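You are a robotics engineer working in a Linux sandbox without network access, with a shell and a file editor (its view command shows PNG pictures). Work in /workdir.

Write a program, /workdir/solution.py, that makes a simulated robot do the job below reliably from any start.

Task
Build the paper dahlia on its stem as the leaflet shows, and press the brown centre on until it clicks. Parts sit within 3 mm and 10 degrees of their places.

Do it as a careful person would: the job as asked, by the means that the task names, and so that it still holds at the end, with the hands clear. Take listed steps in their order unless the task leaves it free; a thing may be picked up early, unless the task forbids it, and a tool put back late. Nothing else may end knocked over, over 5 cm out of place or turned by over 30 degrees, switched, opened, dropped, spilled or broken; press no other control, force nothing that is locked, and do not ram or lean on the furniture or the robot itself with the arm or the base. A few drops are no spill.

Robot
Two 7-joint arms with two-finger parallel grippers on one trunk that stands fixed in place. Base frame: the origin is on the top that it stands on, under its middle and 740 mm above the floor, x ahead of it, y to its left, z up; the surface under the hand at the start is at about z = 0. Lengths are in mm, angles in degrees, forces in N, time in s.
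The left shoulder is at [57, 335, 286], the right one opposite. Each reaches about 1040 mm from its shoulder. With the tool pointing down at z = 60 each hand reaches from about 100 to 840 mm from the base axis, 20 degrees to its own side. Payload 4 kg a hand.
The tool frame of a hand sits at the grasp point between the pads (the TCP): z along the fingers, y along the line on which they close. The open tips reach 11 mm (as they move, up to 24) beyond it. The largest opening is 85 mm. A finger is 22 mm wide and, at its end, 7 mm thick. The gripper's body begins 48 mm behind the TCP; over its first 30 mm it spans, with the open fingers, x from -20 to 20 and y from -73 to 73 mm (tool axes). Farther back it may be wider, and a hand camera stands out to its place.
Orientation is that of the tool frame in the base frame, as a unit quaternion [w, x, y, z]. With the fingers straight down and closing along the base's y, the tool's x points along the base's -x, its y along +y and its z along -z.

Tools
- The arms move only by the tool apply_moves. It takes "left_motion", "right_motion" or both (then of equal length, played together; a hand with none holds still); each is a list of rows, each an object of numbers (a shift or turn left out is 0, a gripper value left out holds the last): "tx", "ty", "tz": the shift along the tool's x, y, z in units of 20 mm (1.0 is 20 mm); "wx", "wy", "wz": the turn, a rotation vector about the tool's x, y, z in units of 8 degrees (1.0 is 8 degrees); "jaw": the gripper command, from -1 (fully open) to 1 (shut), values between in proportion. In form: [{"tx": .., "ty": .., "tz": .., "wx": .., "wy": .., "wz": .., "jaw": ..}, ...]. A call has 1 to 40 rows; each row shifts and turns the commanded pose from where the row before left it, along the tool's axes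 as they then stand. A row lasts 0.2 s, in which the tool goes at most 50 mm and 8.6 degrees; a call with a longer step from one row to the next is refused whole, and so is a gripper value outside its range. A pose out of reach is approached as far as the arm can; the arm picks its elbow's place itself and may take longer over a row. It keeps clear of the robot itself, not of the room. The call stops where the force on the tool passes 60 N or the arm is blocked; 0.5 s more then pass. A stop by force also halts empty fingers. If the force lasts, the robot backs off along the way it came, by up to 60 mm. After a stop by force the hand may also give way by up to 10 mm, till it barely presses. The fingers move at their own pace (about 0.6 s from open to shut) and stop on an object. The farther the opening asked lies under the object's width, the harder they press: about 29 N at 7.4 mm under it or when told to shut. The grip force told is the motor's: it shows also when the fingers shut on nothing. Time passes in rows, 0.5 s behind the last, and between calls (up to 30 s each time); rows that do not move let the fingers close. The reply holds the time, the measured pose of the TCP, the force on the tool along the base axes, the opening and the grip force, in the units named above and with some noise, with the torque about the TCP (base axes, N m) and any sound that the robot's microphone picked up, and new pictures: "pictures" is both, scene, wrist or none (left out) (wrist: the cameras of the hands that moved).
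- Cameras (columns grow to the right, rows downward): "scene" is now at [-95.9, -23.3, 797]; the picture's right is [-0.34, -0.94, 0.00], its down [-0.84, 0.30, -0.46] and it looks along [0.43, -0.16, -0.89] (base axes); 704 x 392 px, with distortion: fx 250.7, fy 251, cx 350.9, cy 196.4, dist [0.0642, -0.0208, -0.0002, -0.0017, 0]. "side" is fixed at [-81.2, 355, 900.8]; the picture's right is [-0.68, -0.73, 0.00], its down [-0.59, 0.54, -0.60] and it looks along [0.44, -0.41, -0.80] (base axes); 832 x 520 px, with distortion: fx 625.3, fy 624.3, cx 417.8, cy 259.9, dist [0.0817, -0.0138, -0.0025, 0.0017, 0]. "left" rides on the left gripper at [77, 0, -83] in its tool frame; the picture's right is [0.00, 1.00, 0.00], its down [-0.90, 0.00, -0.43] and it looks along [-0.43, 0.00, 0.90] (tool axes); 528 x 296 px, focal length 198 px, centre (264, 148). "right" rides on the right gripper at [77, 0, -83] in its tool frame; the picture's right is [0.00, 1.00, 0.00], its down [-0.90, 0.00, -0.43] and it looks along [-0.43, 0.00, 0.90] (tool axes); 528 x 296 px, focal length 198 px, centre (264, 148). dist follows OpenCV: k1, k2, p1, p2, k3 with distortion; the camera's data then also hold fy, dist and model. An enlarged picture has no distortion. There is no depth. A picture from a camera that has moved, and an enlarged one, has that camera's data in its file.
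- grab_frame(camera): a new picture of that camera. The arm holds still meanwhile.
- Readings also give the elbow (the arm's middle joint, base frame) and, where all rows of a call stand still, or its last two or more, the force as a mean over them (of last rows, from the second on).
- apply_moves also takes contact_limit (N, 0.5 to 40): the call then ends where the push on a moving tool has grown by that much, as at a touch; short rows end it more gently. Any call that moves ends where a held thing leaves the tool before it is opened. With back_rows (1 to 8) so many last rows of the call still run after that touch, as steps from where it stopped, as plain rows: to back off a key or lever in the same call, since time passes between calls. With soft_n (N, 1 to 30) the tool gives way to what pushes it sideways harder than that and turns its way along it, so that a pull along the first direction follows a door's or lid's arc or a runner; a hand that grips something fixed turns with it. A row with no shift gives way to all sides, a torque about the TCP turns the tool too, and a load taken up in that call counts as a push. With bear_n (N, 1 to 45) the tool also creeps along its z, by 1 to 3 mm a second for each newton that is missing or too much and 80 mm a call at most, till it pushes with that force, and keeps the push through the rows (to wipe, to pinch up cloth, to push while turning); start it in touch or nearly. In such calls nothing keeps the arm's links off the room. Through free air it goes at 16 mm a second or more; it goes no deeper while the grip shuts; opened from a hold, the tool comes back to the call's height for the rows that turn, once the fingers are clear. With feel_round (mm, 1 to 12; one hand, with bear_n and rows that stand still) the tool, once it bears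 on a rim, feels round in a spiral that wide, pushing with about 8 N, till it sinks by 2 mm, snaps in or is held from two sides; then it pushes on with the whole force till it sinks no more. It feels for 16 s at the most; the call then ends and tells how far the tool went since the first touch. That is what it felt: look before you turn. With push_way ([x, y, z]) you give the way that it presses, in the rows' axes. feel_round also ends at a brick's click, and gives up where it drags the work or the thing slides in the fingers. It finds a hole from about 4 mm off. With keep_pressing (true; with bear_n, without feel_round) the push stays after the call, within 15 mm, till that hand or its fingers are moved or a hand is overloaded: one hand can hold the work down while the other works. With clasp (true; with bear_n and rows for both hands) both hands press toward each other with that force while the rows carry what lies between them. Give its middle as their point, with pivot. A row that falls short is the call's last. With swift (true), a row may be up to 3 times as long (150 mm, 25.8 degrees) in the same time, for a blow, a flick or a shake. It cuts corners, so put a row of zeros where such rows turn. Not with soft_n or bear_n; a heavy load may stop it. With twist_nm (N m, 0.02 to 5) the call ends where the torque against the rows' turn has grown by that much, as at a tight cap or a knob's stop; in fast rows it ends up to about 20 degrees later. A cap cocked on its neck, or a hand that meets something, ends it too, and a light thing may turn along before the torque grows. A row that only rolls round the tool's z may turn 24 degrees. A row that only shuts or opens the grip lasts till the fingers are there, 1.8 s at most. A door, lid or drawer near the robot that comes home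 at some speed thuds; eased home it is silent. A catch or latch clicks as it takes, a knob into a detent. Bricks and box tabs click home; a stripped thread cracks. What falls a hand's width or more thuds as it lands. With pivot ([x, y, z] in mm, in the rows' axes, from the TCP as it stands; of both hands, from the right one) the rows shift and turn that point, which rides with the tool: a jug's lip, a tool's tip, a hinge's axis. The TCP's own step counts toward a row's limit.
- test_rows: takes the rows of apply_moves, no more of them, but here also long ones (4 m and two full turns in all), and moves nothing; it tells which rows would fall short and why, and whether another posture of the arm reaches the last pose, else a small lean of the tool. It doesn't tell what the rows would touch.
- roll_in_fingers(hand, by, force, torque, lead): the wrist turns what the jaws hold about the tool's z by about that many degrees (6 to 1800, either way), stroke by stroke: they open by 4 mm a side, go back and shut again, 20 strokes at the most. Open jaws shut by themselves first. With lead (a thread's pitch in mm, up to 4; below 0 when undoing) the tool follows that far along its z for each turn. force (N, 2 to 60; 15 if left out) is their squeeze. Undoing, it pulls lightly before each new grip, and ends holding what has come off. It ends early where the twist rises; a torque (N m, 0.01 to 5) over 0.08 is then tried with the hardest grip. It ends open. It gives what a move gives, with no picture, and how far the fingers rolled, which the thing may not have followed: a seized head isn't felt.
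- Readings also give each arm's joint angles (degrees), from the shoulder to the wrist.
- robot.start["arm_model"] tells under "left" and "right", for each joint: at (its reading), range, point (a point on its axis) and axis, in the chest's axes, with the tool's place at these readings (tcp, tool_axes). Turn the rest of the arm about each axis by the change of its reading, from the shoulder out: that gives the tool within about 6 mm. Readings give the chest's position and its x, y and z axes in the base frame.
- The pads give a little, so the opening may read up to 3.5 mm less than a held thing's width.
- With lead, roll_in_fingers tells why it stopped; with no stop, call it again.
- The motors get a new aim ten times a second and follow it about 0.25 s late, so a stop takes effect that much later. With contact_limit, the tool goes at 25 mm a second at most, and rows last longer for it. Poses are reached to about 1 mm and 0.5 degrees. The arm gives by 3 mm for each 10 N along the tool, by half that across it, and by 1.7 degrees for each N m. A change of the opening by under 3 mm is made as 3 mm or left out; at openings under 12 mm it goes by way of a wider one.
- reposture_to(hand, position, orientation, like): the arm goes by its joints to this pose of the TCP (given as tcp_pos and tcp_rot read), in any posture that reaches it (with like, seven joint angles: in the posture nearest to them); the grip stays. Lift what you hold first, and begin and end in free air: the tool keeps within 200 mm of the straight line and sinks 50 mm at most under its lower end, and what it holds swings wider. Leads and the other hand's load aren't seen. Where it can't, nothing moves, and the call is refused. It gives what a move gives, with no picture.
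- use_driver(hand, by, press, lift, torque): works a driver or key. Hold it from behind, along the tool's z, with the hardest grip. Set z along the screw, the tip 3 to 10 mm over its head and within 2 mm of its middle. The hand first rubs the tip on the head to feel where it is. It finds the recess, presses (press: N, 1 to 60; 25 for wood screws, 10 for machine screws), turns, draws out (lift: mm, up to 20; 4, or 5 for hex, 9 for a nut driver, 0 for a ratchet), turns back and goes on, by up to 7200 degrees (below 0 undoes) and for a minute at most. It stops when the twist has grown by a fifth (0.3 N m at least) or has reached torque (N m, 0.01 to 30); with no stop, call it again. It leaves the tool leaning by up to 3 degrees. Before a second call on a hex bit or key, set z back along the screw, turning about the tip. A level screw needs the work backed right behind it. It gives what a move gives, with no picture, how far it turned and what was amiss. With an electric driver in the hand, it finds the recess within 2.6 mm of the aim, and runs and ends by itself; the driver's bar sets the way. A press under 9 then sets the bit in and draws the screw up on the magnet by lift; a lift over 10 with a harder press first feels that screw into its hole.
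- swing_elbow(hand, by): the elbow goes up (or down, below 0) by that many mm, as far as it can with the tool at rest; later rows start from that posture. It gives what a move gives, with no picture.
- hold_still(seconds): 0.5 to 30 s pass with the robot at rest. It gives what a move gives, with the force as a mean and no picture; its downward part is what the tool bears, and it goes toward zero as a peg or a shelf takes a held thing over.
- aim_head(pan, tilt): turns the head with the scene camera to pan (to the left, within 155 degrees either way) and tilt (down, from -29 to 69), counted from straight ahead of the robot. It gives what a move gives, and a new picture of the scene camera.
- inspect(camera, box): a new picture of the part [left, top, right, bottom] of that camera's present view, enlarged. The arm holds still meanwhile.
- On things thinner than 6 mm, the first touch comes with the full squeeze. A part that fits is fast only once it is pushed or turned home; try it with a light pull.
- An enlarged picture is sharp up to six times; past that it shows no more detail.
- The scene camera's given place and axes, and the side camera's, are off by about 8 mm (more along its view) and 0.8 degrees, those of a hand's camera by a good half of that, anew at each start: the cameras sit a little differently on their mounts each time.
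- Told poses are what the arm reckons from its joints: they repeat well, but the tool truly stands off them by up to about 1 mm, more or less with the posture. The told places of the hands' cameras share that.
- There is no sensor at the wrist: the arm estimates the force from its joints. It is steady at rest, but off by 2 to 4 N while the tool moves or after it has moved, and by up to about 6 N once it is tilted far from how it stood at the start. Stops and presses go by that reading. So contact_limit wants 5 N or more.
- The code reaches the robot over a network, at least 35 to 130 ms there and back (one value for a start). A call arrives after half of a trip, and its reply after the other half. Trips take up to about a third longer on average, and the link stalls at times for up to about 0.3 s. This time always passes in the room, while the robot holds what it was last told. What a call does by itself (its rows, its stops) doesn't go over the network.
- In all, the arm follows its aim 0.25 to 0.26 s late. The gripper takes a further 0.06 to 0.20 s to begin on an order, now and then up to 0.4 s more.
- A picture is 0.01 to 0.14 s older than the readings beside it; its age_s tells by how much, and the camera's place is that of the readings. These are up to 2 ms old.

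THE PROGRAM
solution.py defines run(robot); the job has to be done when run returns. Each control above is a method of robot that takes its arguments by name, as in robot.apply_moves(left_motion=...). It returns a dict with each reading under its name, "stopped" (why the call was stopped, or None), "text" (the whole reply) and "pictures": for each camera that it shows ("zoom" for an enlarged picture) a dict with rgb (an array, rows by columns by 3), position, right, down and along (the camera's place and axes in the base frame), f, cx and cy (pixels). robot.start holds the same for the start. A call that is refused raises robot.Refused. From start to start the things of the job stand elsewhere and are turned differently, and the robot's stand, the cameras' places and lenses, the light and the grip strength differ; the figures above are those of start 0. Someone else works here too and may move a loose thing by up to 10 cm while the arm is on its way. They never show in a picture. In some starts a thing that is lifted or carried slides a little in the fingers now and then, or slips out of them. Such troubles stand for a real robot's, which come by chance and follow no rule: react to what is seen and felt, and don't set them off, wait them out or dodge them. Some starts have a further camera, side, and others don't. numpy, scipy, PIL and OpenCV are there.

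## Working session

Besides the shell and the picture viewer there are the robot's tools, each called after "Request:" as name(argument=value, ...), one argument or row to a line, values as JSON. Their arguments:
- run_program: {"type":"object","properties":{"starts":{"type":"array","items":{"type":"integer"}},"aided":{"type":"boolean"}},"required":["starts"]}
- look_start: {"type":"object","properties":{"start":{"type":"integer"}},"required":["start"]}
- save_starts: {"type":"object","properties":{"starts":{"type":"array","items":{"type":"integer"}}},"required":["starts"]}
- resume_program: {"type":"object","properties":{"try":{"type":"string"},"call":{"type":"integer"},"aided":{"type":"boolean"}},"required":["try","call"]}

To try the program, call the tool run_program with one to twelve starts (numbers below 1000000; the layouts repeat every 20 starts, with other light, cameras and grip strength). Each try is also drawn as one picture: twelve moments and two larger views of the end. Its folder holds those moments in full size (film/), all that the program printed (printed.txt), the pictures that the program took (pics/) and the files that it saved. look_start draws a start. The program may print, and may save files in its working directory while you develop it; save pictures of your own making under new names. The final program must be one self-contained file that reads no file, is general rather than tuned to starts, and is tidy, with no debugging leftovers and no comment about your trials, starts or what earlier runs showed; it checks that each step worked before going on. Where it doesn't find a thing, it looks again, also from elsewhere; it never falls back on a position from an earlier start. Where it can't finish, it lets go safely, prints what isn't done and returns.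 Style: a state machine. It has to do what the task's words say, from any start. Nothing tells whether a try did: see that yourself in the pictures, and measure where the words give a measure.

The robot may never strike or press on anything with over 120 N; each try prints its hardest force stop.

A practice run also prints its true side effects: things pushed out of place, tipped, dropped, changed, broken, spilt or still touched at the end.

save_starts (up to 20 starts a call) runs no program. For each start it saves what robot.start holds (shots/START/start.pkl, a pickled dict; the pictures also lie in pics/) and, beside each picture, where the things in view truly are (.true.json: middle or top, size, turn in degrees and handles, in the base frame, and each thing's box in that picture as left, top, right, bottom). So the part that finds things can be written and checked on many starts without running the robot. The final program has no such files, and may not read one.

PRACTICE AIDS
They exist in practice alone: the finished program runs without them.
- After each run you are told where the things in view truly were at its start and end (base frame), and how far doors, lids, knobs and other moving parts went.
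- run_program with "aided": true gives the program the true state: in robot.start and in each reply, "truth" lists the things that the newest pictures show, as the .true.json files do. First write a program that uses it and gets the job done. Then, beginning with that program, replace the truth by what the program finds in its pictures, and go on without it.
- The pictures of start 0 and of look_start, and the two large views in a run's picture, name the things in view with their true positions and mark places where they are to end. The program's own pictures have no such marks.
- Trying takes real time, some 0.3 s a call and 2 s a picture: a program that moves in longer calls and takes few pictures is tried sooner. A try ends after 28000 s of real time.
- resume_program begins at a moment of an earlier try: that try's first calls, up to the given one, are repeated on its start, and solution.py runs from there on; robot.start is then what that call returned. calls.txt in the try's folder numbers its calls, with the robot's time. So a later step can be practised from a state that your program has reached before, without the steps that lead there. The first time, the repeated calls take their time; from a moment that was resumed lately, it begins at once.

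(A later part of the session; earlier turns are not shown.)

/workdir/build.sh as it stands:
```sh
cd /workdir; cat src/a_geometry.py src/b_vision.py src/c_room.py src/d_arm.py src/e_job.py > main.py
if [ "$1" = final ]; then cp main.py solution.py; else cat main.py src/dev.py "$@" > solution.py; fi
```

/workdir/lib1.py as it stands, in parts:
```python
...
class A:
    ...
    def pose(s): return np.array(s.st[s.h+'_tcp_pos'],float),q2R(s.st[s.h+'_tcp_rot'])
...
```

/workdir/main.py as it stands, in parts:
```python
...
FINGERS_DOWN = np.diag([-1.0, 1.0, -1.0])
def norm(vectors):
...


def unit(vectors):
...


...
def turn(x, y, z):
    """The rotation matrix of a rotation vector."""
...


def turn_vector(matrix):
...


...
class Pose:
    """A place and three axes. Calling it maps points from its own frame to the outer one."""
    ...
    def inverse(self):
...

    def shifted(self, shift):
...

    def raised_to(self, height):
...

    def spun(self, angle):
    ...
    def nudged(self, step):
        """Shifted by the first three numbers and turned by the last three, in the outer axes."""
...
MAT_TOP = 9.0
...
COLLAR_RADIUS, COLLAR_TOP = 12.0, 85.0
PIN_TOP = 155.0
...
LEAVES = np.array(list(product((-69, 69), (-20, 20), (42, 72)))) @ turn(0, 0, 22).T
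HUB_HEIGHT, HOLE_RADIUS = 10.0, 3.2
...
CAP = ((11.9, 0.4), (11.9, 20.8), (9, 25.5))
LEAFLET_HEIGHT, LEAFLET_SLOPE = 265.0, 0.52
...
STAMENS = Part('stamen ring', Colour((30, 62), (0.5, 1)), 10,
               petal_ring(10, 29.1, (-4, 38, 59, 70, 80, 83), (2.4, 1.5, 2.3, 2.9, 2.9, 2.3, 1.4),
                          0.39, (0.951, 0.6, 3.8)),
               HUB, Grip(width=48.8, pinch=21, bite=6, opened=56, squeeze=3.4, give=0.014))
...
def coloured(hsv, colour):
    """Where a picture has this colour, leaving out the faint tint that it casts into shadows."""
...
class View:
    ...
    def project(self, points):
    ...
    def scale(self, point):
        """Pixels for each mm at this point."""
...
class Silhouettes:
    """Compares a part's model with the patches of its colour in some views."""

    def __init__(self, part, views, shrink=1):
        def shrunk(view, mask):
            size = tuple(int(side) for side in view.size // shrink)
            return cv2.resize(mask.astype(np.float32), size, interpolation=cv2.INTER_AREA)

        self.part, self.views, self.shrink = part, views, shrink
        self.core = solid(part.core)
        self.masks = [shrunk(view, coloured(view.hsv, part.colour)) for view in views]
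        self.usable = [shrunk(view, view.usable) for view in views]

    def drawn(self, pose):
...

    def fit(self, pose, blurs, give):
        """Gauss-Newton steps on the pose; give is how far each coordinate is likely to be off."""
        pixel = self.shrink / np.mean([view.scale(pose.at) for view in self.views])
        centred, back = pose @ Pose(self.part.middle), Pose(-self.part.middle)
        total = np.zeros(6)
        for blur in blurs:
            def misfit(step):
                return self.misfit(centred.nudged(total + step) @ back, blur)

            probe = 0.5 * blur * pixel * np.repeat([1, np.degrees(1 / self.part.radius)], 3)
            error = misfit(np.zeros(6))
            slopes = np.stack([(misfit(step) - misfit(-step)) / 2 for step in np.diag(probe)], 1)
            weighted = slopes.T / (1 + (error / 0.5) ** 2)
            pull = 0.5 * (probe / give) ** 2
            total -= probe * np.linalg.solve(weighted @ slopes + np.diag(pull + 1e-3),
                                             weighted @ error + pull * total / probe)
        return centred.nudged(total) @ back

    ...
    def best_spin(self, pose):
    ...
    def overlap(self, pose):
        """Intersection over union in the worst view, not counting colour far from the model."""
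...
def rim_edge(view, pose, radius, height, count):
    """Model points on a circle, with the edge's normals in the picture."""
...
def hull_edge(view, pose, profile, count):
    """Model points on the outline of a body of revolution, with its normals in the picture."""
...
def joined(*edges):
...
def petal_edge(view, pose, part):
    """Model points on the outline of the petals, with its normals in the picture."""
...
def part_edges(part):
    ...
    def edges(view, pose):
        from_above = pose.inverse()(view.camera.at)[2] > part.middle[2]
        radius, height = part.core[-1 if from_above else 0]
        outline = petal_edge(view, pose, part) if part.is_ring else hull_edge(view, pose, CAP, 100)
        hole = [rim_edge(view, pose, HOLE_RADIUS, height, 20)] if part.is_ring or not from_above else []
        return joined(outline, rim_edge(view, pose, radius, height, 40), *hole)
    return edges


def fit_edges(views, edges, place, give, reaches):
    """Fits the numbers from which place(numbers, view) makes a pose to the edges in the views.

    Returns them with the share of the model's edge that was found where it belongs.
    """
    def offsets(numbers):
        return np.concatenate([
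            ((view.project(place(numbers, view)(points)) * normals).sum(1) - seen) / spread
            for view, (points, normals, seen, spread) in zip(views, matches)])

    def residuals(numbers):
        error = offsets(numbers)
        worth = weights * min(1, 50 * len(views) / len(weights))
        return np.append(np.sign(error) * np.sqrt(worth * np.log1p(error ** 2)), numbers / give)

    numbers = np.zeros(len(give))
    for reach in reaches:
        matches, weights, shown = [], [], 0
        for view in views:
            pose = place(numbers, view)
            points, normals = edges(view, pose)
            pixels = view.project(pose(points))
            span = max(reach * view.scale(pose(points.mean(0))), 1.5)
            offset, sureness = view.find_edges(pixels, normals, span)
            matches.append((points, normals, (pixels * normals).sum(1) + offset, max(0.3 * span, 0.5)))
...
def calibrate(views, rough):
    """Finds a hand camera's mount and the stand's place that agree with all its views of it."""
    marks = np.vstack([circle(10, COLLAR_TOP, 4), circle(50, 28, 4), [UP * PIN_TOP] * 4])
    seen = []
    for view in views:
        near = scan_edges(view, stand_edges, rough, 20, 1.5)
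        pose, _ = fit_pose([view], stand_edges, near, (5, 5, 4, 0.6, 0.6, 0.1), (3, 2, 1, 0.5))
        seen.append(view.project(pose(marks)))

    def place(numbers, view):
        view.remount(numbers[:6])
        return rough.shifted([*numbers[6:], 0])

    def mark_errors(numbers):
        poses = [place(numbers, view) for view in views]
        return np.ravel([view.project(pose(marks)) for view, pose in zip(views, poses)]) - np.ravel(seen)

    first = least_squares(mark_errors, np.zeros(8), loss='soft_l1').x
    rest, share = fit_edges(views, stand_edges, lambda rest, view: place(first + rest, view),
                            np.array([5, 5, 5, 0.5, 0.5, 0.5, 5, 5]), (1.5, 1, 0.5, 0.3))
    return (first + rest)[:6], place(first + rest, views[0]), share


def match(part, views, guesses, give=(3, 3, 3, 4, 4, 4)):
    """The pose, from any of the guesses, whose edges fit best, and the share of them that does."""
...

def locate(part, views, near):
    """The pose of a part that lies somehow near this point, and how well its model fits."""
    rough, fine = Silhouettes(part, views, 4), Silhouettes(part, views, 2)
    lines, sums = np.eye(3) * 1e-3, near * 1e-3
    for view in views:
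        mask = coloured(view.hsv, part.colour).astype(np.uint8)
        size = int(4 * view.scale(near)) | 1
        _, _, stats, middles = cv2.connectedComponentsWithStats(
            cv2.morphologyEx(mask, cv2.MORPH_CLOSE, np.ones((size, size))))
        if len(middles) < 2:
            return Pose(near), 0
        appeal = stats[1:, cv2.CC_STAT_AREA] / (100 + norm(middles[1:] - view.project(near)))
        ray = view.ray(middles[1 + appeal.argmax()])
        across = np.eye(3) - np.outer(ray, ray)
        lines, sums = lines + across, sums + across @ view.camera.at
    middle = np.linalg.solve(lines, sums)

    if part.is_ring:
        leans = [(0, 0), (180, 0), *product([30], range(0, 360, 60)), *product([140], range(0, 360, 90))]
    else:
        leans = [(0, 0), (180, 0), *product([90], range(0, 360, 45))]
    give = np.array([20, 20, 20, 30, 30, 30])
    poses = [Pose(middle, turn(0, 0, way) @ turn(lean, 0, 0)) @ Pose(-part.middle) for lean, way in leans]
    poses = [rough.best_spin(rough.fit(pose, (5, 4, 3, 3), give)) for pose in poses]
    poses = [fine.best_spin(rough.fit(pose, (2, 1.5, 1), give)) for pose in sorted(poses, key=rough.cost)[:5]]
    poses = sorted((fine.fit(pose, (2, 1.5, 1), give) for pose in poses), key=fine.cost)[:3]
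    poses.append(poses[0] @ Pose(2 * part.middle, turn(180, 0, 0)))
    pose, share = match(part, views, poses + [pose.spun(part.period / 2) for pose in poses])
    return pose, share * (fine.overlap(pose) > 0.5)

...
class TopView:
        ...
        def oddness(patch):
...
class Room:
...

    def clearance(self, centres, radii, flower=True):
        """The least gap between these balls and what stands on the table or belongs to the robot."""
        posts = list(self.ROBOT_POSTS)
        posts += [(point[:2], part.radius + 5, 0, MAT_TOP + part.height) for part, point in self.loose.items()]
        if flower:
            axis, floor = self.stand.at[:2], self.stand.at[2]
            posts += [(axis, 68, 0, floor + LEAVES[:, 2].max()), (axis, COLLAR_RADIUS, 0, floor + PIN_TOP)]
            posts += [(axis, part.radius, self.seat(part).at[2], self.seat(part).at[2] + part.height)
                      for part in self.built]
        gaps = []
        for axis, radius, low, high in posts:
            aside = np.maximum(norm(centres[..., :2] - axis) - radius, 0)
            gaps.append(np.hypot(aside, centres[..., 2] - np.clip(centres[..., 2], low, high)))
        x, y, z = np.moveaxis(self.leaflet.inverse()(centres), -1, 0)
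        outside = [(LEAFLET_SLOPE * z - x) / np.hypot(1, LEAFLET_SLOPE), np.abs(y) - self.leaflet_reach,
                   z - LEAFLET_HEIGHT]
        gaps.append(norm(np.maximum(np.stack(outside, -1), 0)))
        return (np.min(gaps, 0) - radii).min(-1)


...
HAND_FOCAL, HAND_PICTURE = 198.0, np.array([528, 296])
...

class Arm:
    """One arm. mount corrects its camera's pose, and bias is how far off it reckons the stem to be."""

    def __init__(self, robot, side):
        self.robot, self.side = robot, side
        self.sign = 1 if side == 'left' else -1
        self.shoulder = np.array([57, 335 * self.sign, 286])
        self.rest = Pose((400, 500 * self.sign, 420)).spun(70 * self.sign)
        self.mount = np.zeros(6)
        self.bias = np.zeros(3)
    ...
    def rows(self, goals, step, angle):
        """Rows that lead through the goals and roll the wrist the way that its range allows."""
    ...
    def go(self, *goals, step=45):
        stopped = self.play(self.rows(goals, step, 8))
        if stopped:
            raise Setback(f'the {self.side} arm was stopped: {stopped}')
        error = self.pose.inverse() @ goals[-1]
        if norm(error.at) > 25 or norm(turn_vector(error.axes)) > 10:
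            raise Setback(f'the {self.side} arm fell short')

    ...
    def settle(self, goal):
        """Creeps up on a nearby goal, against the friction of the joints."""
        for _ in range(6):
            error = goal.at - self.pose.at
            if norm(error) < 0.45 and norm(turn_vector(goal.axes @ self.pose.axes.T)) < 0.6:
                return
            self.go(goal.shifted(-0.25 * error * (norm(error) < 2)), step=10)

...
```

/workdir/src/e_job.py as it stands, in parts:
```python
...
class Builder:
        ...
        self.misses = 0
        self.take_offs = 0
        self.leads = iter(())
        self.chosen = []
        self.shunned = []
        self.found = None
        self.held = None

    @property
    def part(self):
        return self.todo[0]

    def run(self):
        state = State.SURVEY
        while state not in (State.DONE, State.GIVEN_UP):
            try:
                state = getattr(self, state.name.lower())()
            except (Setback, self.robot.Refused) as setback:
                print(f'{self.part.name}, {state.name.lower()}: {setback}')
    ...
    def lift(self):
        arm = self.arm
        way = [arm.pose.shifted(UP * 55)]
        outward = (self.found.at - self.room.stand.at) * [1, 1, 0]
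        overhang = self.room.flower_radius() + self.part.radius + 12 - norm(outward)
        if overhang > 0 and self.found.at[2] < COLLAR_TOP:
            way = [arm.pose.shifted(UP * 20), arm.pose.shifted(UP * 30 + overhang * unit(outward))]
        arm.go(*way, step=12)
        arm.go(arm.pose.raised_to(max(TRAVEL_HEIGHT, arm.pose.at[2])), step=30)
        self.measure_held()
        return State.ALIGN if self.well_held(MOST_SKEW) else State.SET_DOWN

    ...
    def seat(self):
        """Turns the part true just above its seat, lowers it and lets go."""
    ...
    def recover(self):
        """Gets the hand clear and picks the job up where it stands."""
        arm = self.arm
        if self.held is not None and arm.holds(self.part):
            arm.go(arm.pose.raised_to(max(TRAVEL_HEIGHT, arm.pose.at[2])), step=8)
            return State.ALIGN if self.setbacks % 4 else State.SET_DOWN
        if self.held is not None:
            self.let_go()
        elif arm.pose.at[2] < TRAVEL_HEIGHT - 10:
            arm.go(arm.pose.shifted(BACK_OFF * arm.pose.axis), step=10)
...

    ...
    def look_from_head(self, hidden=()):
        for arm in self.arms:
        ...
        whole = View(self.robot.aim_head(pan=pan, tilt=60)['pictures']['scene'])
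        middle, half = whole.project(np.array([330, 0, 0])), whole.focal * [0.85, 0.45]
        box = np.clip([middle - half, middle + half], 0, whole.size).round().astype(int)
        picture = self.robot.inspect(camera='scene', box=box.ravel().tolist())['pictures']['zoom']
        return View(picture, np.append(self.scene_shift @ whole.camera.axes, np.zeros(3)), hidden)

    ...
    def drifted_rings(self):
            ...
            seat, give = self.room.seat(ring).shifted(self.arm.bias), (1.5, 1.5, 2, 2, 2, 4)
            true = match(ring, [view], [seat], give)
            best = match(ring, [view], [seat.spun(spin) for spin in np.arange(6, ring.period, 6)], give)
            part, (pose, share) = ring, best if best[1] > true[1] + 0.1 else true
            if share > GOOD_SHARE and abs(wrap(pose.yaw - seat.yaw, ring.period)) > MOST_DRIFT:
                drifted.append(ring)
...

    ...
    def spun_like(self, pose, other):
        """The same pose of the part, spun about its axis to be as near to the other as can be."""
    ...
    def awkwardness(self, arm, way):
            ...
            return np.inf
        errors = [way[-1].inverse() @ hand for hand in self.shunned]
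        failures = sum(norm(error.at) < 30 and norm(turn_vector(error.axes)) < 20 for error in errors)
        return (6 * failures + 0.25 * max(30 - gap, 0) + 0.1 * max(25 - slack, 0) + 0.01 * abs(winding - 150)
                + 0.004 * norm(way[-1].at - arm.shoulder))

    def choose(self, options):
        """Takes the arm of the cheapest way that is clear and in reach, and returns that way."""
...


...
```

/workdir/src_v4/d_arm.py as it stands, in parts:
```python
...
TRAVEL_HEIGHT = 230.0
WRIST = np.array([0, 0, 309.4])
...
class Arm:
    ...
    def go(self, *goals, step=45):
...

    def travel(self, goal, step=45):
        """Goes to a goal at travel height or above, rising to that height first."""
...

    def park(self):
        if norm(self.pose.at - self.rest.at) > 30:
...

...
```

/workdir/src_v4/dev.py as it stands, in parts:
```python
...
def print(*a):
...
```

```bash
cd /workdir && python3 - <<'E'
p='src/d_arm.py'
s=open(p).read()
old=s[s.index("    def travel(self, goal, step=45):"):s.index("    def park(self):")]
new='''    def rise(self, step):
        """Goes up to travel height. Where it cannot go straight up, it rights the hand and veers."""
        if self.pose.at[2] < TRAVEL_HEIGHT - 10:
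            top = self.pose.raised_to(TRAVEL_HEIGHT)
            veer = unit(self.rest.at - top.at)
            others = [Pose(top.at + far * veer).spun(top.yaw) for far in (0, 50, 100)]
            self.go(next(filter(self.reaches, [top, *others]), top), step=step)

    def travel(self, goal, step=45):
        """Goes to a goal at travel height or above."""
        self.rise(step)
        self.go(goal, step=step)

'''
s=s.replace(old,new)
open(p,'w').write(s)
p='src/e_job.py'
s=open(p).read()
s=s.replace("        arm.go(arm.pose.raised_to(max(TRAVEL_HEIGHT, arm.pose.at[2])), step=30)\n","        arm.rise(step=30)\n")
s=s.replace("            arm.go(arm.pose.raised_to(max(TRAVEL_HEIGHT, arm.pose.at[2])), step=8)\n","            arm.rise(step=8)\n")
old=s[s.index("        return (6 * failures"):s.index("    def choose(self")]
new='''        from_other_arm = norm((way[-1](WRIST) - arm.shoulder * [1, -1, 1])[:2])
        return (6 * failures + 0.25 * max(30 - gap, 0) + 0.1 * max(25 - slack, 0)
                + 0.05 * max(260 - from_other_arm, 0) + 0.01 * abs(winding - 150)
                + 0.004 * norm(way[-1].at - arm.shoulder))

'''
s=s.replace(old,new)
open(p,'w').write(s)
E
sh build.sh; for d in runs/01[78]* runs/020*; do echo "$d: $(grep -v '^[ \[]' $d/log.txt | grep -v 'dahlia is' | cut -c1-70 | tr '\n' '|')"; done; grep -h -B1 "left the tool" runs/01[78]*/log.txt runs/020*/log.txt | grep "#.*stopped=" | cut -c1-200
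```

```text
runs/017_start31: 
runs/017_start37: 
runs/017_start38: 
runs/017_start43: 
runs/017_start44: 
runs/017_start45: 
runs/017_start48: 
runs/017_start59: 
runs/018_start31: medium petal ring, grasp: the fingers do not get deep enough|
runs/018_start51: 
runs/018_start59: 
runs/018_start61: small petal ring, thread: it does not slide down the pin|small petal ring, thread: it does not slide down the pin|small petal ring, thread: it does not slide down the pin|small petal ring, thread: it does not slide down the pin|
runs/018_start62: brown centre, align: the left arm was stopped: stopped in row 8 (left |
runs/018_start69: 
runs/018_start70: 
runs/018_start72: 
runs/018_start73: 
runs/018_start74: 
runs/018_start75: stamen ring, grasp: it has moved|
runs/018_start76: small petal ring, grasp: it has moved|
runs/020_start100: large petal ring, grasp: it has moved|small petal ring, align: the left arm was stopped: stopped in row 4 (l|
runs/020_start102: 
runs/020_start109: stamen ring, find: the left arm fell short|stamen ring, recover: the left arm fell short|stamen ring, recover: the left arm fell short|stamen ring, recover: the left arm fell short|stamen ring, recover: the left arm fell short|stamen ring, recover: the left arm fell short|stamen ring, recover: the left arm fell short|stamen ring, recover: the left arm fell short|stamen ring, recover: the left arm fell short|stamen ring, recover: the left arm fell short|stamen ring, recover: the left arm fell short|stamen ring, recover: the left arm fell short|stamen ring, recover: the left arm fell short|stamen ring, recover: the left arm fell short|stamen ring, recover: the left arm fell short|stamen ring, recover: the left arm fell short|While withdrawing: the left arm fell short|While withdrawing: the left arm fell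 short|Not done: stamen ring, brown centre|
runs/020_start98: 
     #194 t=255.9 apply_moves stopped=stopped in row 1 (right hand): the held thing left the tool heard=None [455.8, -246.8, 38.3] [2.9, 0.4, 4.7] w 20.0 []
     #81 t=106.4 apply_moves stopped=stopped in row 1 (left hand): the held thing left the tool heard=None [240.8, -314.9, 37.2] [0.2, -2.3, 2.6] w 20.0 []
     #416 t=574.1 apply_moves stopped=stopped in row 8 (left hand): the held thing left the tool heard=thud [369.5, 203.7, 231.1] [-0.1, 1.3, 0.6] w 13.7 []
     #83 t=102.9 apply_moves stopped=stopped in row 1 (left hand): the held thing left the tool heard=None [253.9, -163.1, 36.9] [-0.1, -0.6, -0.1] w 20.1 []
     #131 t=172.2 apply_moves stopped=stopped in row 1 (left hand): the held thing left the tool heard=None [413.0, 141.4, 38.2] [1.1, 0.6, 0.5] w 19.5 []
     #131 t=169.3 apply_moves stopped=stopped in row 1 (left hand): the held thing left the tool heard=None [413.0, 204.7, 37.8] [-1.3, 0.1, 1.3] w 20.1 []
     #268 t=343.7 apply_moves stopped=stopped in row 1 (right hand): the held thing left the tool heard=None [224.6, 260.7, 39.1] [0.8, -0.4, 0.6] w 19.9 []
     #241 t=334.3 apply_moves stopped=stopped in row 1 (right hand): the held thing left the tool heard=None [235.6, 261.8, 39.0] [-0.1, 0.3, 3.5] w 19.9 []
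     #290 t=399.3 apply_moves stopped=stopped in row 1 (left hand): the held thing left the tool heard=None [500.5, 302.0, 39.7] [-0.2, -2.6, -0.4] w 19.1 []
     #296 t=406.5 apply_moves stopped=stopped in row 4 (left hand): the held thing left the tool heard=thud [454.6, 220.3, 229.7] [1.7, -2.0, -1.5] w 11.1 []
     #81 t=103.4 apply_moves stopped=stopped in row 1 (left hand): the held thing left the tool heard=None [192.7, -151.8, 37.1] [1.6, 1.4, 1.7] w 20.0 []grep: runs/017_start31/log.txt: No such file or directory
grep: runs/017_start37/log.txt: No such file or directory
grep: runs/017_start38/log.txt: No such file or directory
grep: runs/017_start43/log.txt: No such file or directory
grep: runs/017_start44/log.txt: No such file or directory
grep: runs/017_start45/log.txt: No such file or directory
grep: runs/017_start48/log.txt: No such file or directory
grep: runs/017_start59/log.txt: No such file or directory
```

```bash
cd /workdir && awk 'length>100{print FILENAME":"FNR": "$0}' src/[a-e]*.py; python3 -m pyflakes main.py 2>&1 | head; python3 - <<'E'
import re,ast
s=open('main.py').read()
t=ast.parse(s)
names=set()
for n in ast.walk(t):
    if isinstance(n,(ast.FunctionDef,ast.ClassDef)): names.add(n.name)
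    if isinstance(n,ast.Name) and n.id.isupper(): names.add(n.id)
    if isinstance(n,ast.Attribute) and isinstance(n.ctx,ast.Store): names.add(n.attr)
print([n for n in names if len(re.findall(r'\b'+n+r'\b',s))<2])
E
```

```text
src/b_vision.py:149:             shares.append((drawn * mask * near).sum() / ((np.maximum(drawn, mask) * near).sum() + 1))
src/b_vision.py:200:         hole = [rim_edge(view, pose, HOLE_RADIUS, height, 20)] if part.is_ring or not from_above else []
src/b_vision.py:229:             matches.append((points, normals, (pixels * normals).sum(1) + offset, max(0.3 * span, 0.5)))
src/b_vision.py:237:     step, share = fit_edges(views, edges, lambda step, _: pose.nudged(step), np.array(give), reaches)
src/b_vision.py:269:         return np.ravel([view.project(pose(marks)) for view, pose in zip(views, poses)]) - np.ravel(seen)
src/b_vision.py:303:         leans = [(0, 0), (180, 0), *product([30], range(0, 360, 60)), *product([140], range(0, 360, 90))]
src/b_vision.py:307:     poses = [Pose(middle, turn(0, 0, way) @ turn(lean, 0, 0)) @ Pose(-part.middle) for lean, way in leans]
src/b_vision.py:309:     poses = [fine.best_spin(rough.fit(pose, (2, 1.5, 1), give)) for pose in sorted(poses, key=rough.cost)[:5]]
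src/c_room.py:41:         return [patch.mean(0) + part.middle for patch in sorted(patches, key=oddness) if oddness(patch) < 1.6]
src/c_room.py:79:         paper = (top.whiteness > level) & (top.hsv[..., 1] < 0.3) & (top.GRID[..., 0] > self.stand.at[0] + 100)
src/c_room.py:95:         self.stand, self.mat, self.leaflet = (pose.shifted(shift) for pose in (self.stand, self.mat, self.leaflet))
src/c_room.py:107:         corners = product((-self.leaflet_reach - 10, self.leaflet_reach + 10), (0, LEAFLET_HEIGHT + 10))
src/c_room.py:116:         """The least gap between these balls and what stands on the table or belongs to the robot."""
src/c_room.py:118:         posts += [(point[:2], part.radius + 5, 0, MAT_TOP + part.height) for part, point in self.loose.items()]
src/c_room.py:121:             posts += [(axis, 68, 0, floor + LEAVES[:, 2].max()), (axis, COLLAR_RADIUS, 0, floor + PIN_TOP)]
src/c_room.py:122:             posts += [(axis, part.radius, self.seat(part).at[2], self.seat(part).at[2] + part.height)
src/c_room.py:129:         outside = [(LEAFLET_SLOPE * z - x) / np.hypot(1, LEAFLET_SLOPE), np.abs(y) - self.leaflet_reach,
src/d_arm.py:15:                        (-55, -25, 175, 30), (-55, 25, 175, 30), *product([0], [0], range(110, 340, 45), [48])])
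src/d_arm.py:34:     """One arm. mount corrects its camera's pose, and bias is how far off it reckons the stem to be."""
src/d_arm.py:50:         self.pose = Pose(reply[f'{self.side}_tcp_pos'], turn(*angle * unit(np.array(vector))) @ FINGERS_DOWN)
src/d_arm.py:85:                 there = Pose(start + share * shift, turn(*lean + share * tip)).spun(yaw + share * roll)
src/d_arm.py:87:                 numbers = [*FINGERS_DOWN @ change.at / 20, *FINGERS_DOWN @ turn_vector(change.axes) / 8]
src/d_arm.py:96:             reply = self.robot.apply_moves(**{f'{self.side}_motion': rows[first:first + 40]}, **limits)
src/d_arm.py:115:         """Goes up to travel height. Where it cannot go straight up, it rights the hand and veers."""
src/d_arm.py:174:             middle = np.clip(HAND_PICTURE / 2 + HAND_FOCAL * np.array([x, y]) / depth, 0, HAND_PICTURE)
src/d_arm.py:177:             picture = self.robot.inspect(camera=self.side, box=box.ravel().tolist())['pictures']['zoom']
src/dev.py:23:                 h = 'left' if 'left_motion' in k else 'right' if 'right_motion' in k else _T['b'].arm.side
src/dev.py:24:                 why = (o.get('stopped') or '').replace('the force on the tool changed by as much as was asked', 'touch').split(';')[0]
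src/dev.py:25:                 print('     #%d t=%s %s stopped=%s heard=%s' % (_T['calls'], _T['t'], n, why[:150], o.get('heard')), o.get(h + '_tcp_pos'), o.get(h + '_ft_force'), 'w', o.get(h + '_width'), [l[:200] for l in o['text'].split('\n') if 'short' in l])
src/dev.py:30:     return '' if not t else ' TRUE c%s yaw %s tilt %s z%s' % (t['centre'], t['yaw'], t['tilt'], t['foot_top_z'])
src/dev.py:34:     _vinit(self, picture, mount, hidden); self.args = ({k: v for k, v in picture.items() if k != 'rgb'}, mount, hidden); self.rgb = np.asarray(picture['rgb'], np.uint8)
src/dev.py:40:         cv2.drawContours(im, cv2.findContours((view.usable < .5).astype(np.uint8), cv2.RETR_LIST, cv2.CHAIN_APPROX_NONE)[0], -1, (255, 0, 0), 1)
src/dev.py:41:         for p in view.project(pose(part_edges(part)(view, pose)[0])): cv2.circle(im, tuple(int(x) for x in np.round(np.clip(p, -1e4, 1e4) * 4)), 3, (255, 255, 0), -1, shift=2)
src/dev.py:45:     _pickle.dump(dict(views=[(cv2.imencode('.png', v.rgb)[1], *v.args) for v in views], part=part.name, pose=(pose.at, pose.axes), hand=(_T['b'].arm.pose.at, _T['b'].arm.pose.axes),
src/dev.py:46:                       truth=_T['truth'].get(_NAMES.get(part.name, part.name)), **extra), open(name + '.pkl', 'wb'))
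src/dev.py:49:     p, s = _match(part, views, guesses, *a); _save(views, part, p, dict(guess=(guesses[0].at, guesses[0].axes), share=s)); b = _T['b']
src/dev.py:50:     print('   d%03d %.2f' % (_T['n'], s), _ps(p), '| rel ' + _ps(b.arm.pose.inverse() @ p) + ' w %s' % b.arm.opening if b.held is not None else '', _tr(part))
src/dev.py:54:     m, s, sh = _cal(views, rough); print('   mount', np.round(m, 2).tolist(), 'stand', np.round(s.at, 2).tolist(), 'from', rough.at, 'share %.2f' % sh); return m, s, sh
src/dev.py:58:     if way: print('   choose', arm.side, _ps(way[-1]), 'wind %.0f slack %.0f' % (arm.winding(way[-1]), arm.slack(way[-1])), 'skew %.0f' % (self.found.inverse() @ way[-1]).tilt if _T['state'] == 'grasp' else '', '%.1fs' % (_time.process_time() - t0))
src/dev.py:64:     left = _feel(self, shift, limit); print('   feel', shift, 'left %.1f' % left, self.pose.at); return left
src/dev.py:69:         _T['state'] = name; _T['b'] = self; print('[%s] %s #%d t=%s %s' % (name, self.part.name, _T['calls'], _T['t'], self.arm.side)); r = f(self)
src/dev.py:70:         if name == 'survey': print('   mat', _ps(self.room.mat), self.room.mat_reach, 'stand', self.room.stand.at, 'leaflet', _ps(self.room.leaflet), self.room.leaflet_reach)
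src/e_job.py:113:         """Each hand looks at the stem from several sides, to learn its place and its camera's mount."""
src/e_job.py:344:         """Yields places to examine: those seen from the head, the flower, those seen from the hands."""
src/e_job.py:382:         """The rings under the present part that have been turned out of true. The calyx is hidden."""
src/e_job.py:389:             best = match(ring, [view], [seat.spun(spin) for spin in np.arange(6, ring.period, 6)], give)
src/e_job.py:456:         """The hand's pose, as near in turn to like as can be, that holds the part true at a place."""
src/e_job.py:457:         return self.spun_like(Pose(place, self.room.stand.axes), like @ self.held) @ self.held.inverse()
src/e_job.py:481:         spins = np.arange(0, 360, part.period) if part is STAMENS else level_pinch + np.arange(0, 360, 15)
src/e_job.py:522:         failures = sum(norm(error.at) < 30 and norm(turn_vector(error.axes)) < 20 for error in errors)
python3.13: No module named pyflakes
['align', 'regrip', '__post_init__', '__matmul__', '__call__', 'thread', 'verify', 'take_off', 'find', 'press', 'survey', 'lift']
```

```bash
cd /workdir && cat > edit.py <<'E'
def edit(path, *pairs):
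    s = open(path).read()
    for old, new in pairs:
        assert s.count(old) == 1, (path, s.count(old), old)
        s = s.replace(old, new)
    open(path, 'w').write(s)
E
python3 - <<'E'
from edit import edit
edit('src/b_vision.py',
("""            shares.append((drawn * mask * near).sum() / ((np.maximum(drawn, mask) * near).sum() + 1))
""","""            both, either = (drawn * mask * near).sum(), (np.maximum(drawn, mask) * near).sum()
            shares.append(both / (either + 1))
"""),
("""        outline = petal_edge(view, pose, part) if part.is_ring else hull_edge(view, pose, CAP, 100)
        hole = [rim_edge(view, pose, HOLE_RADIUS, height, 20)] if part.is_ring or not from_above else []
        return joined(outline, rim_edge(view, pose, radius, height, 40), *hole)
""","""        outline = petal_edge(view, pose, part) if part.is_ring else hull_edge(view, pose, CAP, 100)
        rims = [rim_edge(view, pose, radius, height, 40)]
        if part.is_ring or not from_above:
            rims.append(rim_edge(view, pose, HOLE_RADIUS, height, 20))
        return joined(outline, *rims)
"""),
("""            matches.append((points, normals, (pixels * normals).sum(1) + offset, max(0.3 * span, 0.5)))
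""","""            seen = (pixels * normals).sum(1) + offset
            matches.append((points, normals, seen, max(0.3 * span, 0.5)))
"""),
("""    step, share = fit_edges(views, edges, lambda step, _: pose.nudged(step), np.array(give), reaches)
""","""    step, share = fit_edges(views, edges, lambda step, _: pose.nudged(step), give, reaches)
"""),
("""    numbers = np.zeros(len(give))
""","""    numbers, give = np.zeros(len(give)), np.array(give)
"""),
("""        poses = [place(numbers, view) for view in views]
        return np.ravel([view.project(pose(marks)) for view, pose in zip(views, poses)]) - np.ravel(seen)
""","""        placed = [place(numbers, view)(marks) for view in views]
        return np.ravel([view.project(points) - pixels
                         for view, points, pixels in zip(views, placed, seen)])
"""),
("""                            np.array([5, 5, 5, 0.5, 0.5, 0.5, 5, 5]), (1.5, 1, 0.5, 0.3))
""","""                            (5, 5, 5, 0.5, 0.5, 0.5, 5, 5), (1.5, 1, 0.5, 0.3))
"""))
s=open('src/b_vision.py').read()
s=s[:s.index('def locate(')]+'''def colour_middle(part, views, near):
    """Where the views' rays to the patches of the part's colour meet, or None if one has none."""
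    lines, sums = np.eye(3) * 1e-3, near * 1e-3
    for view in views:
        mask = coloured(view.hsv, part.colour).astype(np.uint8)
        size = int(4 * view.scale(near)) | 1
        _, _, stats, middles = cv2.connectedComponentsWithStats(
            cv2.morphologyEx(mask, cv2.MORPH_CLOSE, np.ones((size, size))))
        if len(middles) < 2:
            return None
        appeal = stats[1:, cv2.CC_STAT_AREA] / (100 + norm(middles[1:] - view.project(near)))
        ray = view.ray(middles[1 + appeal.argmax()])
        across = np.eye(3) - np.outer(ray, ray)
        lines, sums = lines + across, sums + across @ view.camera.at
    return np.linalg.solve(lines, sums)


def locate(part, views, near):
    """The pose of a part that lies somehow near this point, and how well its model fits."""
    middle = colour_middle(part, views, near)
    if middle is None:
        return Pose(near), 0
    if part.is_ring:
        leans = [*product([30], range(0, 360, 60)), *product([140], range(0, 360, 90))]
    else:
        leans = [*product([90], range(0, 360, 45))]
    poses = [Pose(middle, turn(0, 0, way) @ turn(lean, 0, 0)) @ Pose(-part.middle)
             for lean, way in [(0, 0), (180, 0), *leans]]

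    rough, fine = Silhouettes(part, views, 4), Silhouettes(part, views, 2)
    poses = [rough.best_spin(rough.fit(pose, (5, 4, 3, 3))) for pose in poses]
    poses = sorted(poses, key=rough.cost)[:5]
    poses = [fine.best_spin(rough.fit(pose, (2, 1.5, 1))) for pose in poses]
    poses = sorted((fine.fit(pose, (2, 1.5, 1)) for pose in poses), key=fine.cost)[:3]
    poses.append(poses[0] @ Pose(2 * part.middle, turn(180, 0, 0)))
    pose, share = match(part, views, poses + [pose.spun(part.period / 2) for pose in poses])
    return pose, share * (fine.overlap(pose) > 0.5)
'''
open('src/b_vision.py','w').write(s)
edit('src/b_vision.py',
('''    """Compares a part's model with the patches of its colour in some views."""

''','''    """Compares a part's model with the patches of its colour in some views."""

    LIKELY_ERROR = np.array([20, 20, 20, 30, 30, 30])

'''),
('''    def fit(self, pose, blurs, give):
        """Gauss-Newton steps on the pose; give is how far each coordinate is likely to be off."""
''','''    def fit(self, pose, blurs):
        """Improves the pose by one Gauss-Newton step for each blur."""
'''),
("pull = 0.5 * (probe / give) ** 2","pull = 0.5 * (probe / self.LIKELY_ERROR) ** 2"),
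('''    Returns them with the share of the model's edge that was found where it belongs.
''','''    give is how far each number is likely to be from zero, and reaches is how far from the model
    an edge is sought in each round. Returns the numbers with the share of the model's edge that
    was found where it belongs.
'''))
edit('src/c_room.py',
("""        return [patch.mean(0) + part.middle for patch in sorted(patches, key=oddness) if oddness(patch) < 1.6]
""","""        likely = sorted((patch for patch in patches if oddness(patch) < 1.6), key=oddness)
        return [patch.mean(0) + part.middle for patch in likely]
"""),
("""        paper = (top.whiteness > level) & (top.hsv[..., 1] < 0.3) & (top.GRID[..., 0] > self.stand.at[0] + 100)
        patches = top.patches(paper, gap=30, speck=20)
""","""        paper = (top.whiteness > level) & (top.hsv[..., 1] < 0.3)
        behind_stand = top.GRID[..., 0] > self.stand.at[0] + 100
        patches = top.patches(paper & behind_stand, gap=30, speck=20)
"""),
("""        self.stand, self.mat, self.leaflet = (pose.shifted(shift) for pose in (self.stand, self.mat, self.leaflet))
""","""        self.stand = self.stand.shifted(shift)
        self.mat = self.mat.shifted(shift)
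        self.leaflet = self.leaflet.shifted(shift)
"""),
("""        corners = product((-self.leaflet_reach - 10, self.leaflet_reach + 10), (0, LEAFLET_HEIGHT + 10))
""","""        reach = self.leaflet_reach + 10
        corners = product((-reach, reach), (0, LEAFLET_HEIGHT + 10))
"""))
s=open('src/c_room.py').read()
s=s[:s.index('    def clearance(')]+'''    def posts(self):
        """Upright cylinders (axis, radius, foot, top) round the robot's trunk and the things."""
        axis, floor = self.stand.at[:2], self.stand.at[2]
        yield from self.ROBOT_POSTS
        yield axis, 68, 0, floor + LEAVES[:, 2].max()
        yield axis, COLLAR_RADIUS, 0, floor + PIN_TOP
        for part in self.built:
            yield axis, part.radius, self.seat(part).at[2], self.seat(part).at[2] + part.height
        for part, place in self.loose.items():
            yield place[:2], part.radius + 5, 0, MAT_TOP + part.height

    def clearance(self, centres, radii):
        """The least gap between these balls and the posts or the leaflet."""
        gaps = []
        for axis, radius, foot, top in self.posts():
            aside = np.maximum(norm(centres[..., :2] - axis) - radius, 0)
            gaps.append(np.hypot(aside, centres[..., 2] - np.clip(centres[..., 2], foot, top)))
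        x, y, z = np.moveaxis(self.leaflet.inverse()(centres), -1, 0)
        outside = [(LEAFLET_SLOPE * z - x) / np.hypot(1, LEAFLET_SLOPE),
                   np.abs(y) - self.leaflet_reach, z - LEAFLET_HEIGHT]
        gaps.append(norm(np.maximum(np.stack(outside, -1), 0)))
        return (np.min(gaps, 0) - radii).min(-1)
'''
open('src/c_room.py','w').write(s)
edit('src/d_arm.py',
("""                       (-55, -25, 175, 30), (-55, 25, 175, 30), *product([0], [0], range(110, 340, 45), [48])])
""","""                       (-55, -25, 175, 30), (-55, 25, 175, 30),
                       *((0, 0, height, 48) for height in range(110, 340, 45))])
"""),
('''    """One arm. mount corrects its camera's pose, and bias is how far off it reckons the stem to be."""
''','''    """One arm. mount corrects its camera's pose, and bias is its error in placing the stem."""
'''),
("""        self.pose = Pose(reply[f'{self.side}_tcp_pos'], turn(*angle * unit(np.array(vector))) @ FINGERS_DOWN)
""","""        tool = turn(*angle * unit(np.array(vector)))
        self.pose = Pose(reply[f'{self.side}_tcp_pos'], tool @ FINGERS_DOWN)
"""),
("""                there = Pose(start + share * shift, turn(*lean + share * tip)).spun(yaw + share * roll)
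                change = here.inverse() @ there
                numbers = [*FINGERS_DOWN @ change.at / 20, *FINGERS_DOWN @ turn_vector(change.axes) / 8]
                rows.append(dict(zip(('tx', 'ty', 'tz', 'wx', 'wy', 'wz'), map(float, numbers))))
                here = there
""","""                axes = turn(*lean + share * tip) @ turn(0, 0, yaw + share * roll)
                there = Pose(start + share * shift, axes)
                rows.append(row_of(here.inverse() @ there))
                here = there
"""),
("""class Arm:
""",'''def row_of(change):
    """The row of apply_moves that changes a hand's pose like this."""
    numbers = [*FINGERS_DOWN @ change.at / 20, *FINGERS_DOWN @ turn_vector(change.axes) / 8]
    return dict(zip(('tx', 'ty', 'tz', 'wx', 'wy', 'wz'), map(float, numbers)))


class Arm:
'''),
("""            reply = self.robot.apply_moves(**{f'{self.side}_motion': rows[first:first + 40]}, **limits)
""","""            motion = {f'{self.side}_motion': rows[first:first + 40]}
            reply = self.robot.apply_moves(**motion, **limits)
"""),
('''"""Goes up to travel height. Where it cannot go straight up, it rights the hand and veers."""''','''"""Goes up to travel height, righting the hand and veering where it cannot go straight."""'''),
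("""            middle = np.clip(HAND_PICTURE / 2 + HAND_FOCAL * np.array([x, y]) / depth, 0, HAND_PICTURE)
            half = max(HAND_FOCAL * radius / depth, 25)
            box = np.clip([middle - half, middle + half], 0, HAND_PICTURE).round().astype(int)
            picture = self.robot.inspect(camera=self.side, box=box.ravel().tolist())['pictures']['zoom']
""","""            middle = HAND_PICTURE / 2 + HAND_FOCAL * np.array([x, y]) / depth
            half = max(HAND_FOCAL * radius / depth, 25)
            picture = enlarge(self.robot, self.side, middle, half, HAND_PICTURE)
"""),
("""def row_of(change):
""",'''def enlarge(robot, camera, middle, half, size):
    """A new picture of the box around a pixel, as far as it lies within the camera's view."""
    middle = np.clip(middle, 0, size)
    box = np.clip([middle - half, middle + half], 0, size).round().astype(int)
    return robot.inspect(camera=camera, box=box.ravel().tolist())['pictures']['zoom']


def row_of(change):
'''))
edit('src/e_job.py',
('''"""Each hand looks at the stem from several sides, to learn its place and its camera's mount."""''','''"""Each hand looks at the stem from several sides, for its place and the camera's mount."""'''),
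('''"""Yields places to examine: those seen from the head, the flower, those seen from the hands."""''','''"""Yields places to examine: as seen from the head, the flower, as seen from the hands."""'''),
('''"""The rings under the present part that have been turned out of true. The calyx is hidden."""''','''"""The petal rings under the present part that have been turned out of true."""'''),
("""            true = match(ring, [view], [seat], give)
            best = match(ring, [view], [seat.spun(spin) for spin in np.arange(6, ring.period, 6)], give)
            part, (pose, share) = ring, best if best[1] > true[1] + 0.1 else true
""","""            turned = [seat.spun(spin) for spin in np.arange(6, ring.period, 6)]
            true, other = match(ring, [view], [seat], give), match(ring, [view], turned, give)
            part, (pose, share) = ring, other if other[1] > true[1] + 0.1 else true
"""),
('''        """The hand's pose, as near in turn to like as can be, that holds the part true at a place."""
        return self.spun_like(Pose(place, self.room.stand.axes), like @ self.held) @ self.held.inverse()
''','''        """The hand's pose that holds the part true at a place and is nearest in turn to like."""
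        true = self.spun_like(Pose(place, self.room.stand.axes), like @ self.held)
        return true @ self.held.inverse()
'''),
("""        spins = np.arange(0, 360, part.period) if part is STAMENS else level_pinch + np.arange(0, 360, 15)
""","""        first, pitch = (0, part.period) if part is STAMENS else (level_pinch, 15)
        spins = first + np.arange(0, 360, pitch)
"""),
("""        errors = [way[-1].inverse() @ hand for hand in self.shunned]
        failures = sum(norm(error.at) < 30 and norm(turn_vector(error.axes)) < 20 for error in errors)
""","""        failures = sum(way[-1].is_near(hand, 30, 20) for hand in self.shunned)
"""),
("""        middle, half = whole.project(np.array([330, 0, 0])), whole.focal * [0.85, 0.45]
        box = np.clip([middle - half, middle + half], 0, whole.size).round().astype(int)
        picture = self.robot.inspect(camera='scene', box=box.ravel().tolist())['pictures']['zoom']
""","""        middle, half = whole.project(np.array([330, 0, 0])), whole.focal * [0.85, 0.45]
        picture = enlarge(self.robot, 'scene', middle, half, whole.size)
"""))
edit('src/d_arm.py',
("""        error = self.pose.inverse() @ goals[-1]
        if norm(error.at) > 25 or norm(turn_vector(error.axes)) > 10:
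""","""        if not self.pose.is_near(goals[-1], 25, 10):
"""),
("""            error = goal.at - self.pose.at
            if norm(error) < 0.45 and norm(turn_vector(goal.axes @ self.pose.axes.T)) < 0.6:
                return
""","""            if self.pose.is_near(goal, 0.45, 0.6):
                return
            error = goal.at - self.pose.at
"""))
edit('src/a_geometry.py',
("""    @property
    def axis(self):
""","""    def is_near(self, other, distance, angle):
        error = self.inverse() @ other
        return norm(error.at) < distance and norm(turn_vector(error.axes)) < angle

    @property
    def axis(self):
"""))
E
sh build.sh && awk 'length>100{print FILENAME":"FNR": "$0}' main.py; python3 -c "import solution"; rm -f log.txt; grep -n "flower=" main.py; cat > chkend.py <<'E'
"""usage: paste of the 'truly, at the end' lines on stdin"""
E
ls runs/020_start100 | grep -v "^d[0-9]"; cat runs/020_start100/printed.txt
```

```text
calls.txt
film
film.png
log.txt
pics
printed.txt
solution.py
large petal ring, grasp: it has moved
small petal ring, align: the left arm was stopped: stopped in row 4 (left hand): the held thing left the tool; the commanded pose is now the measured one
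The dahlia is built and its centre has clicked on.
```

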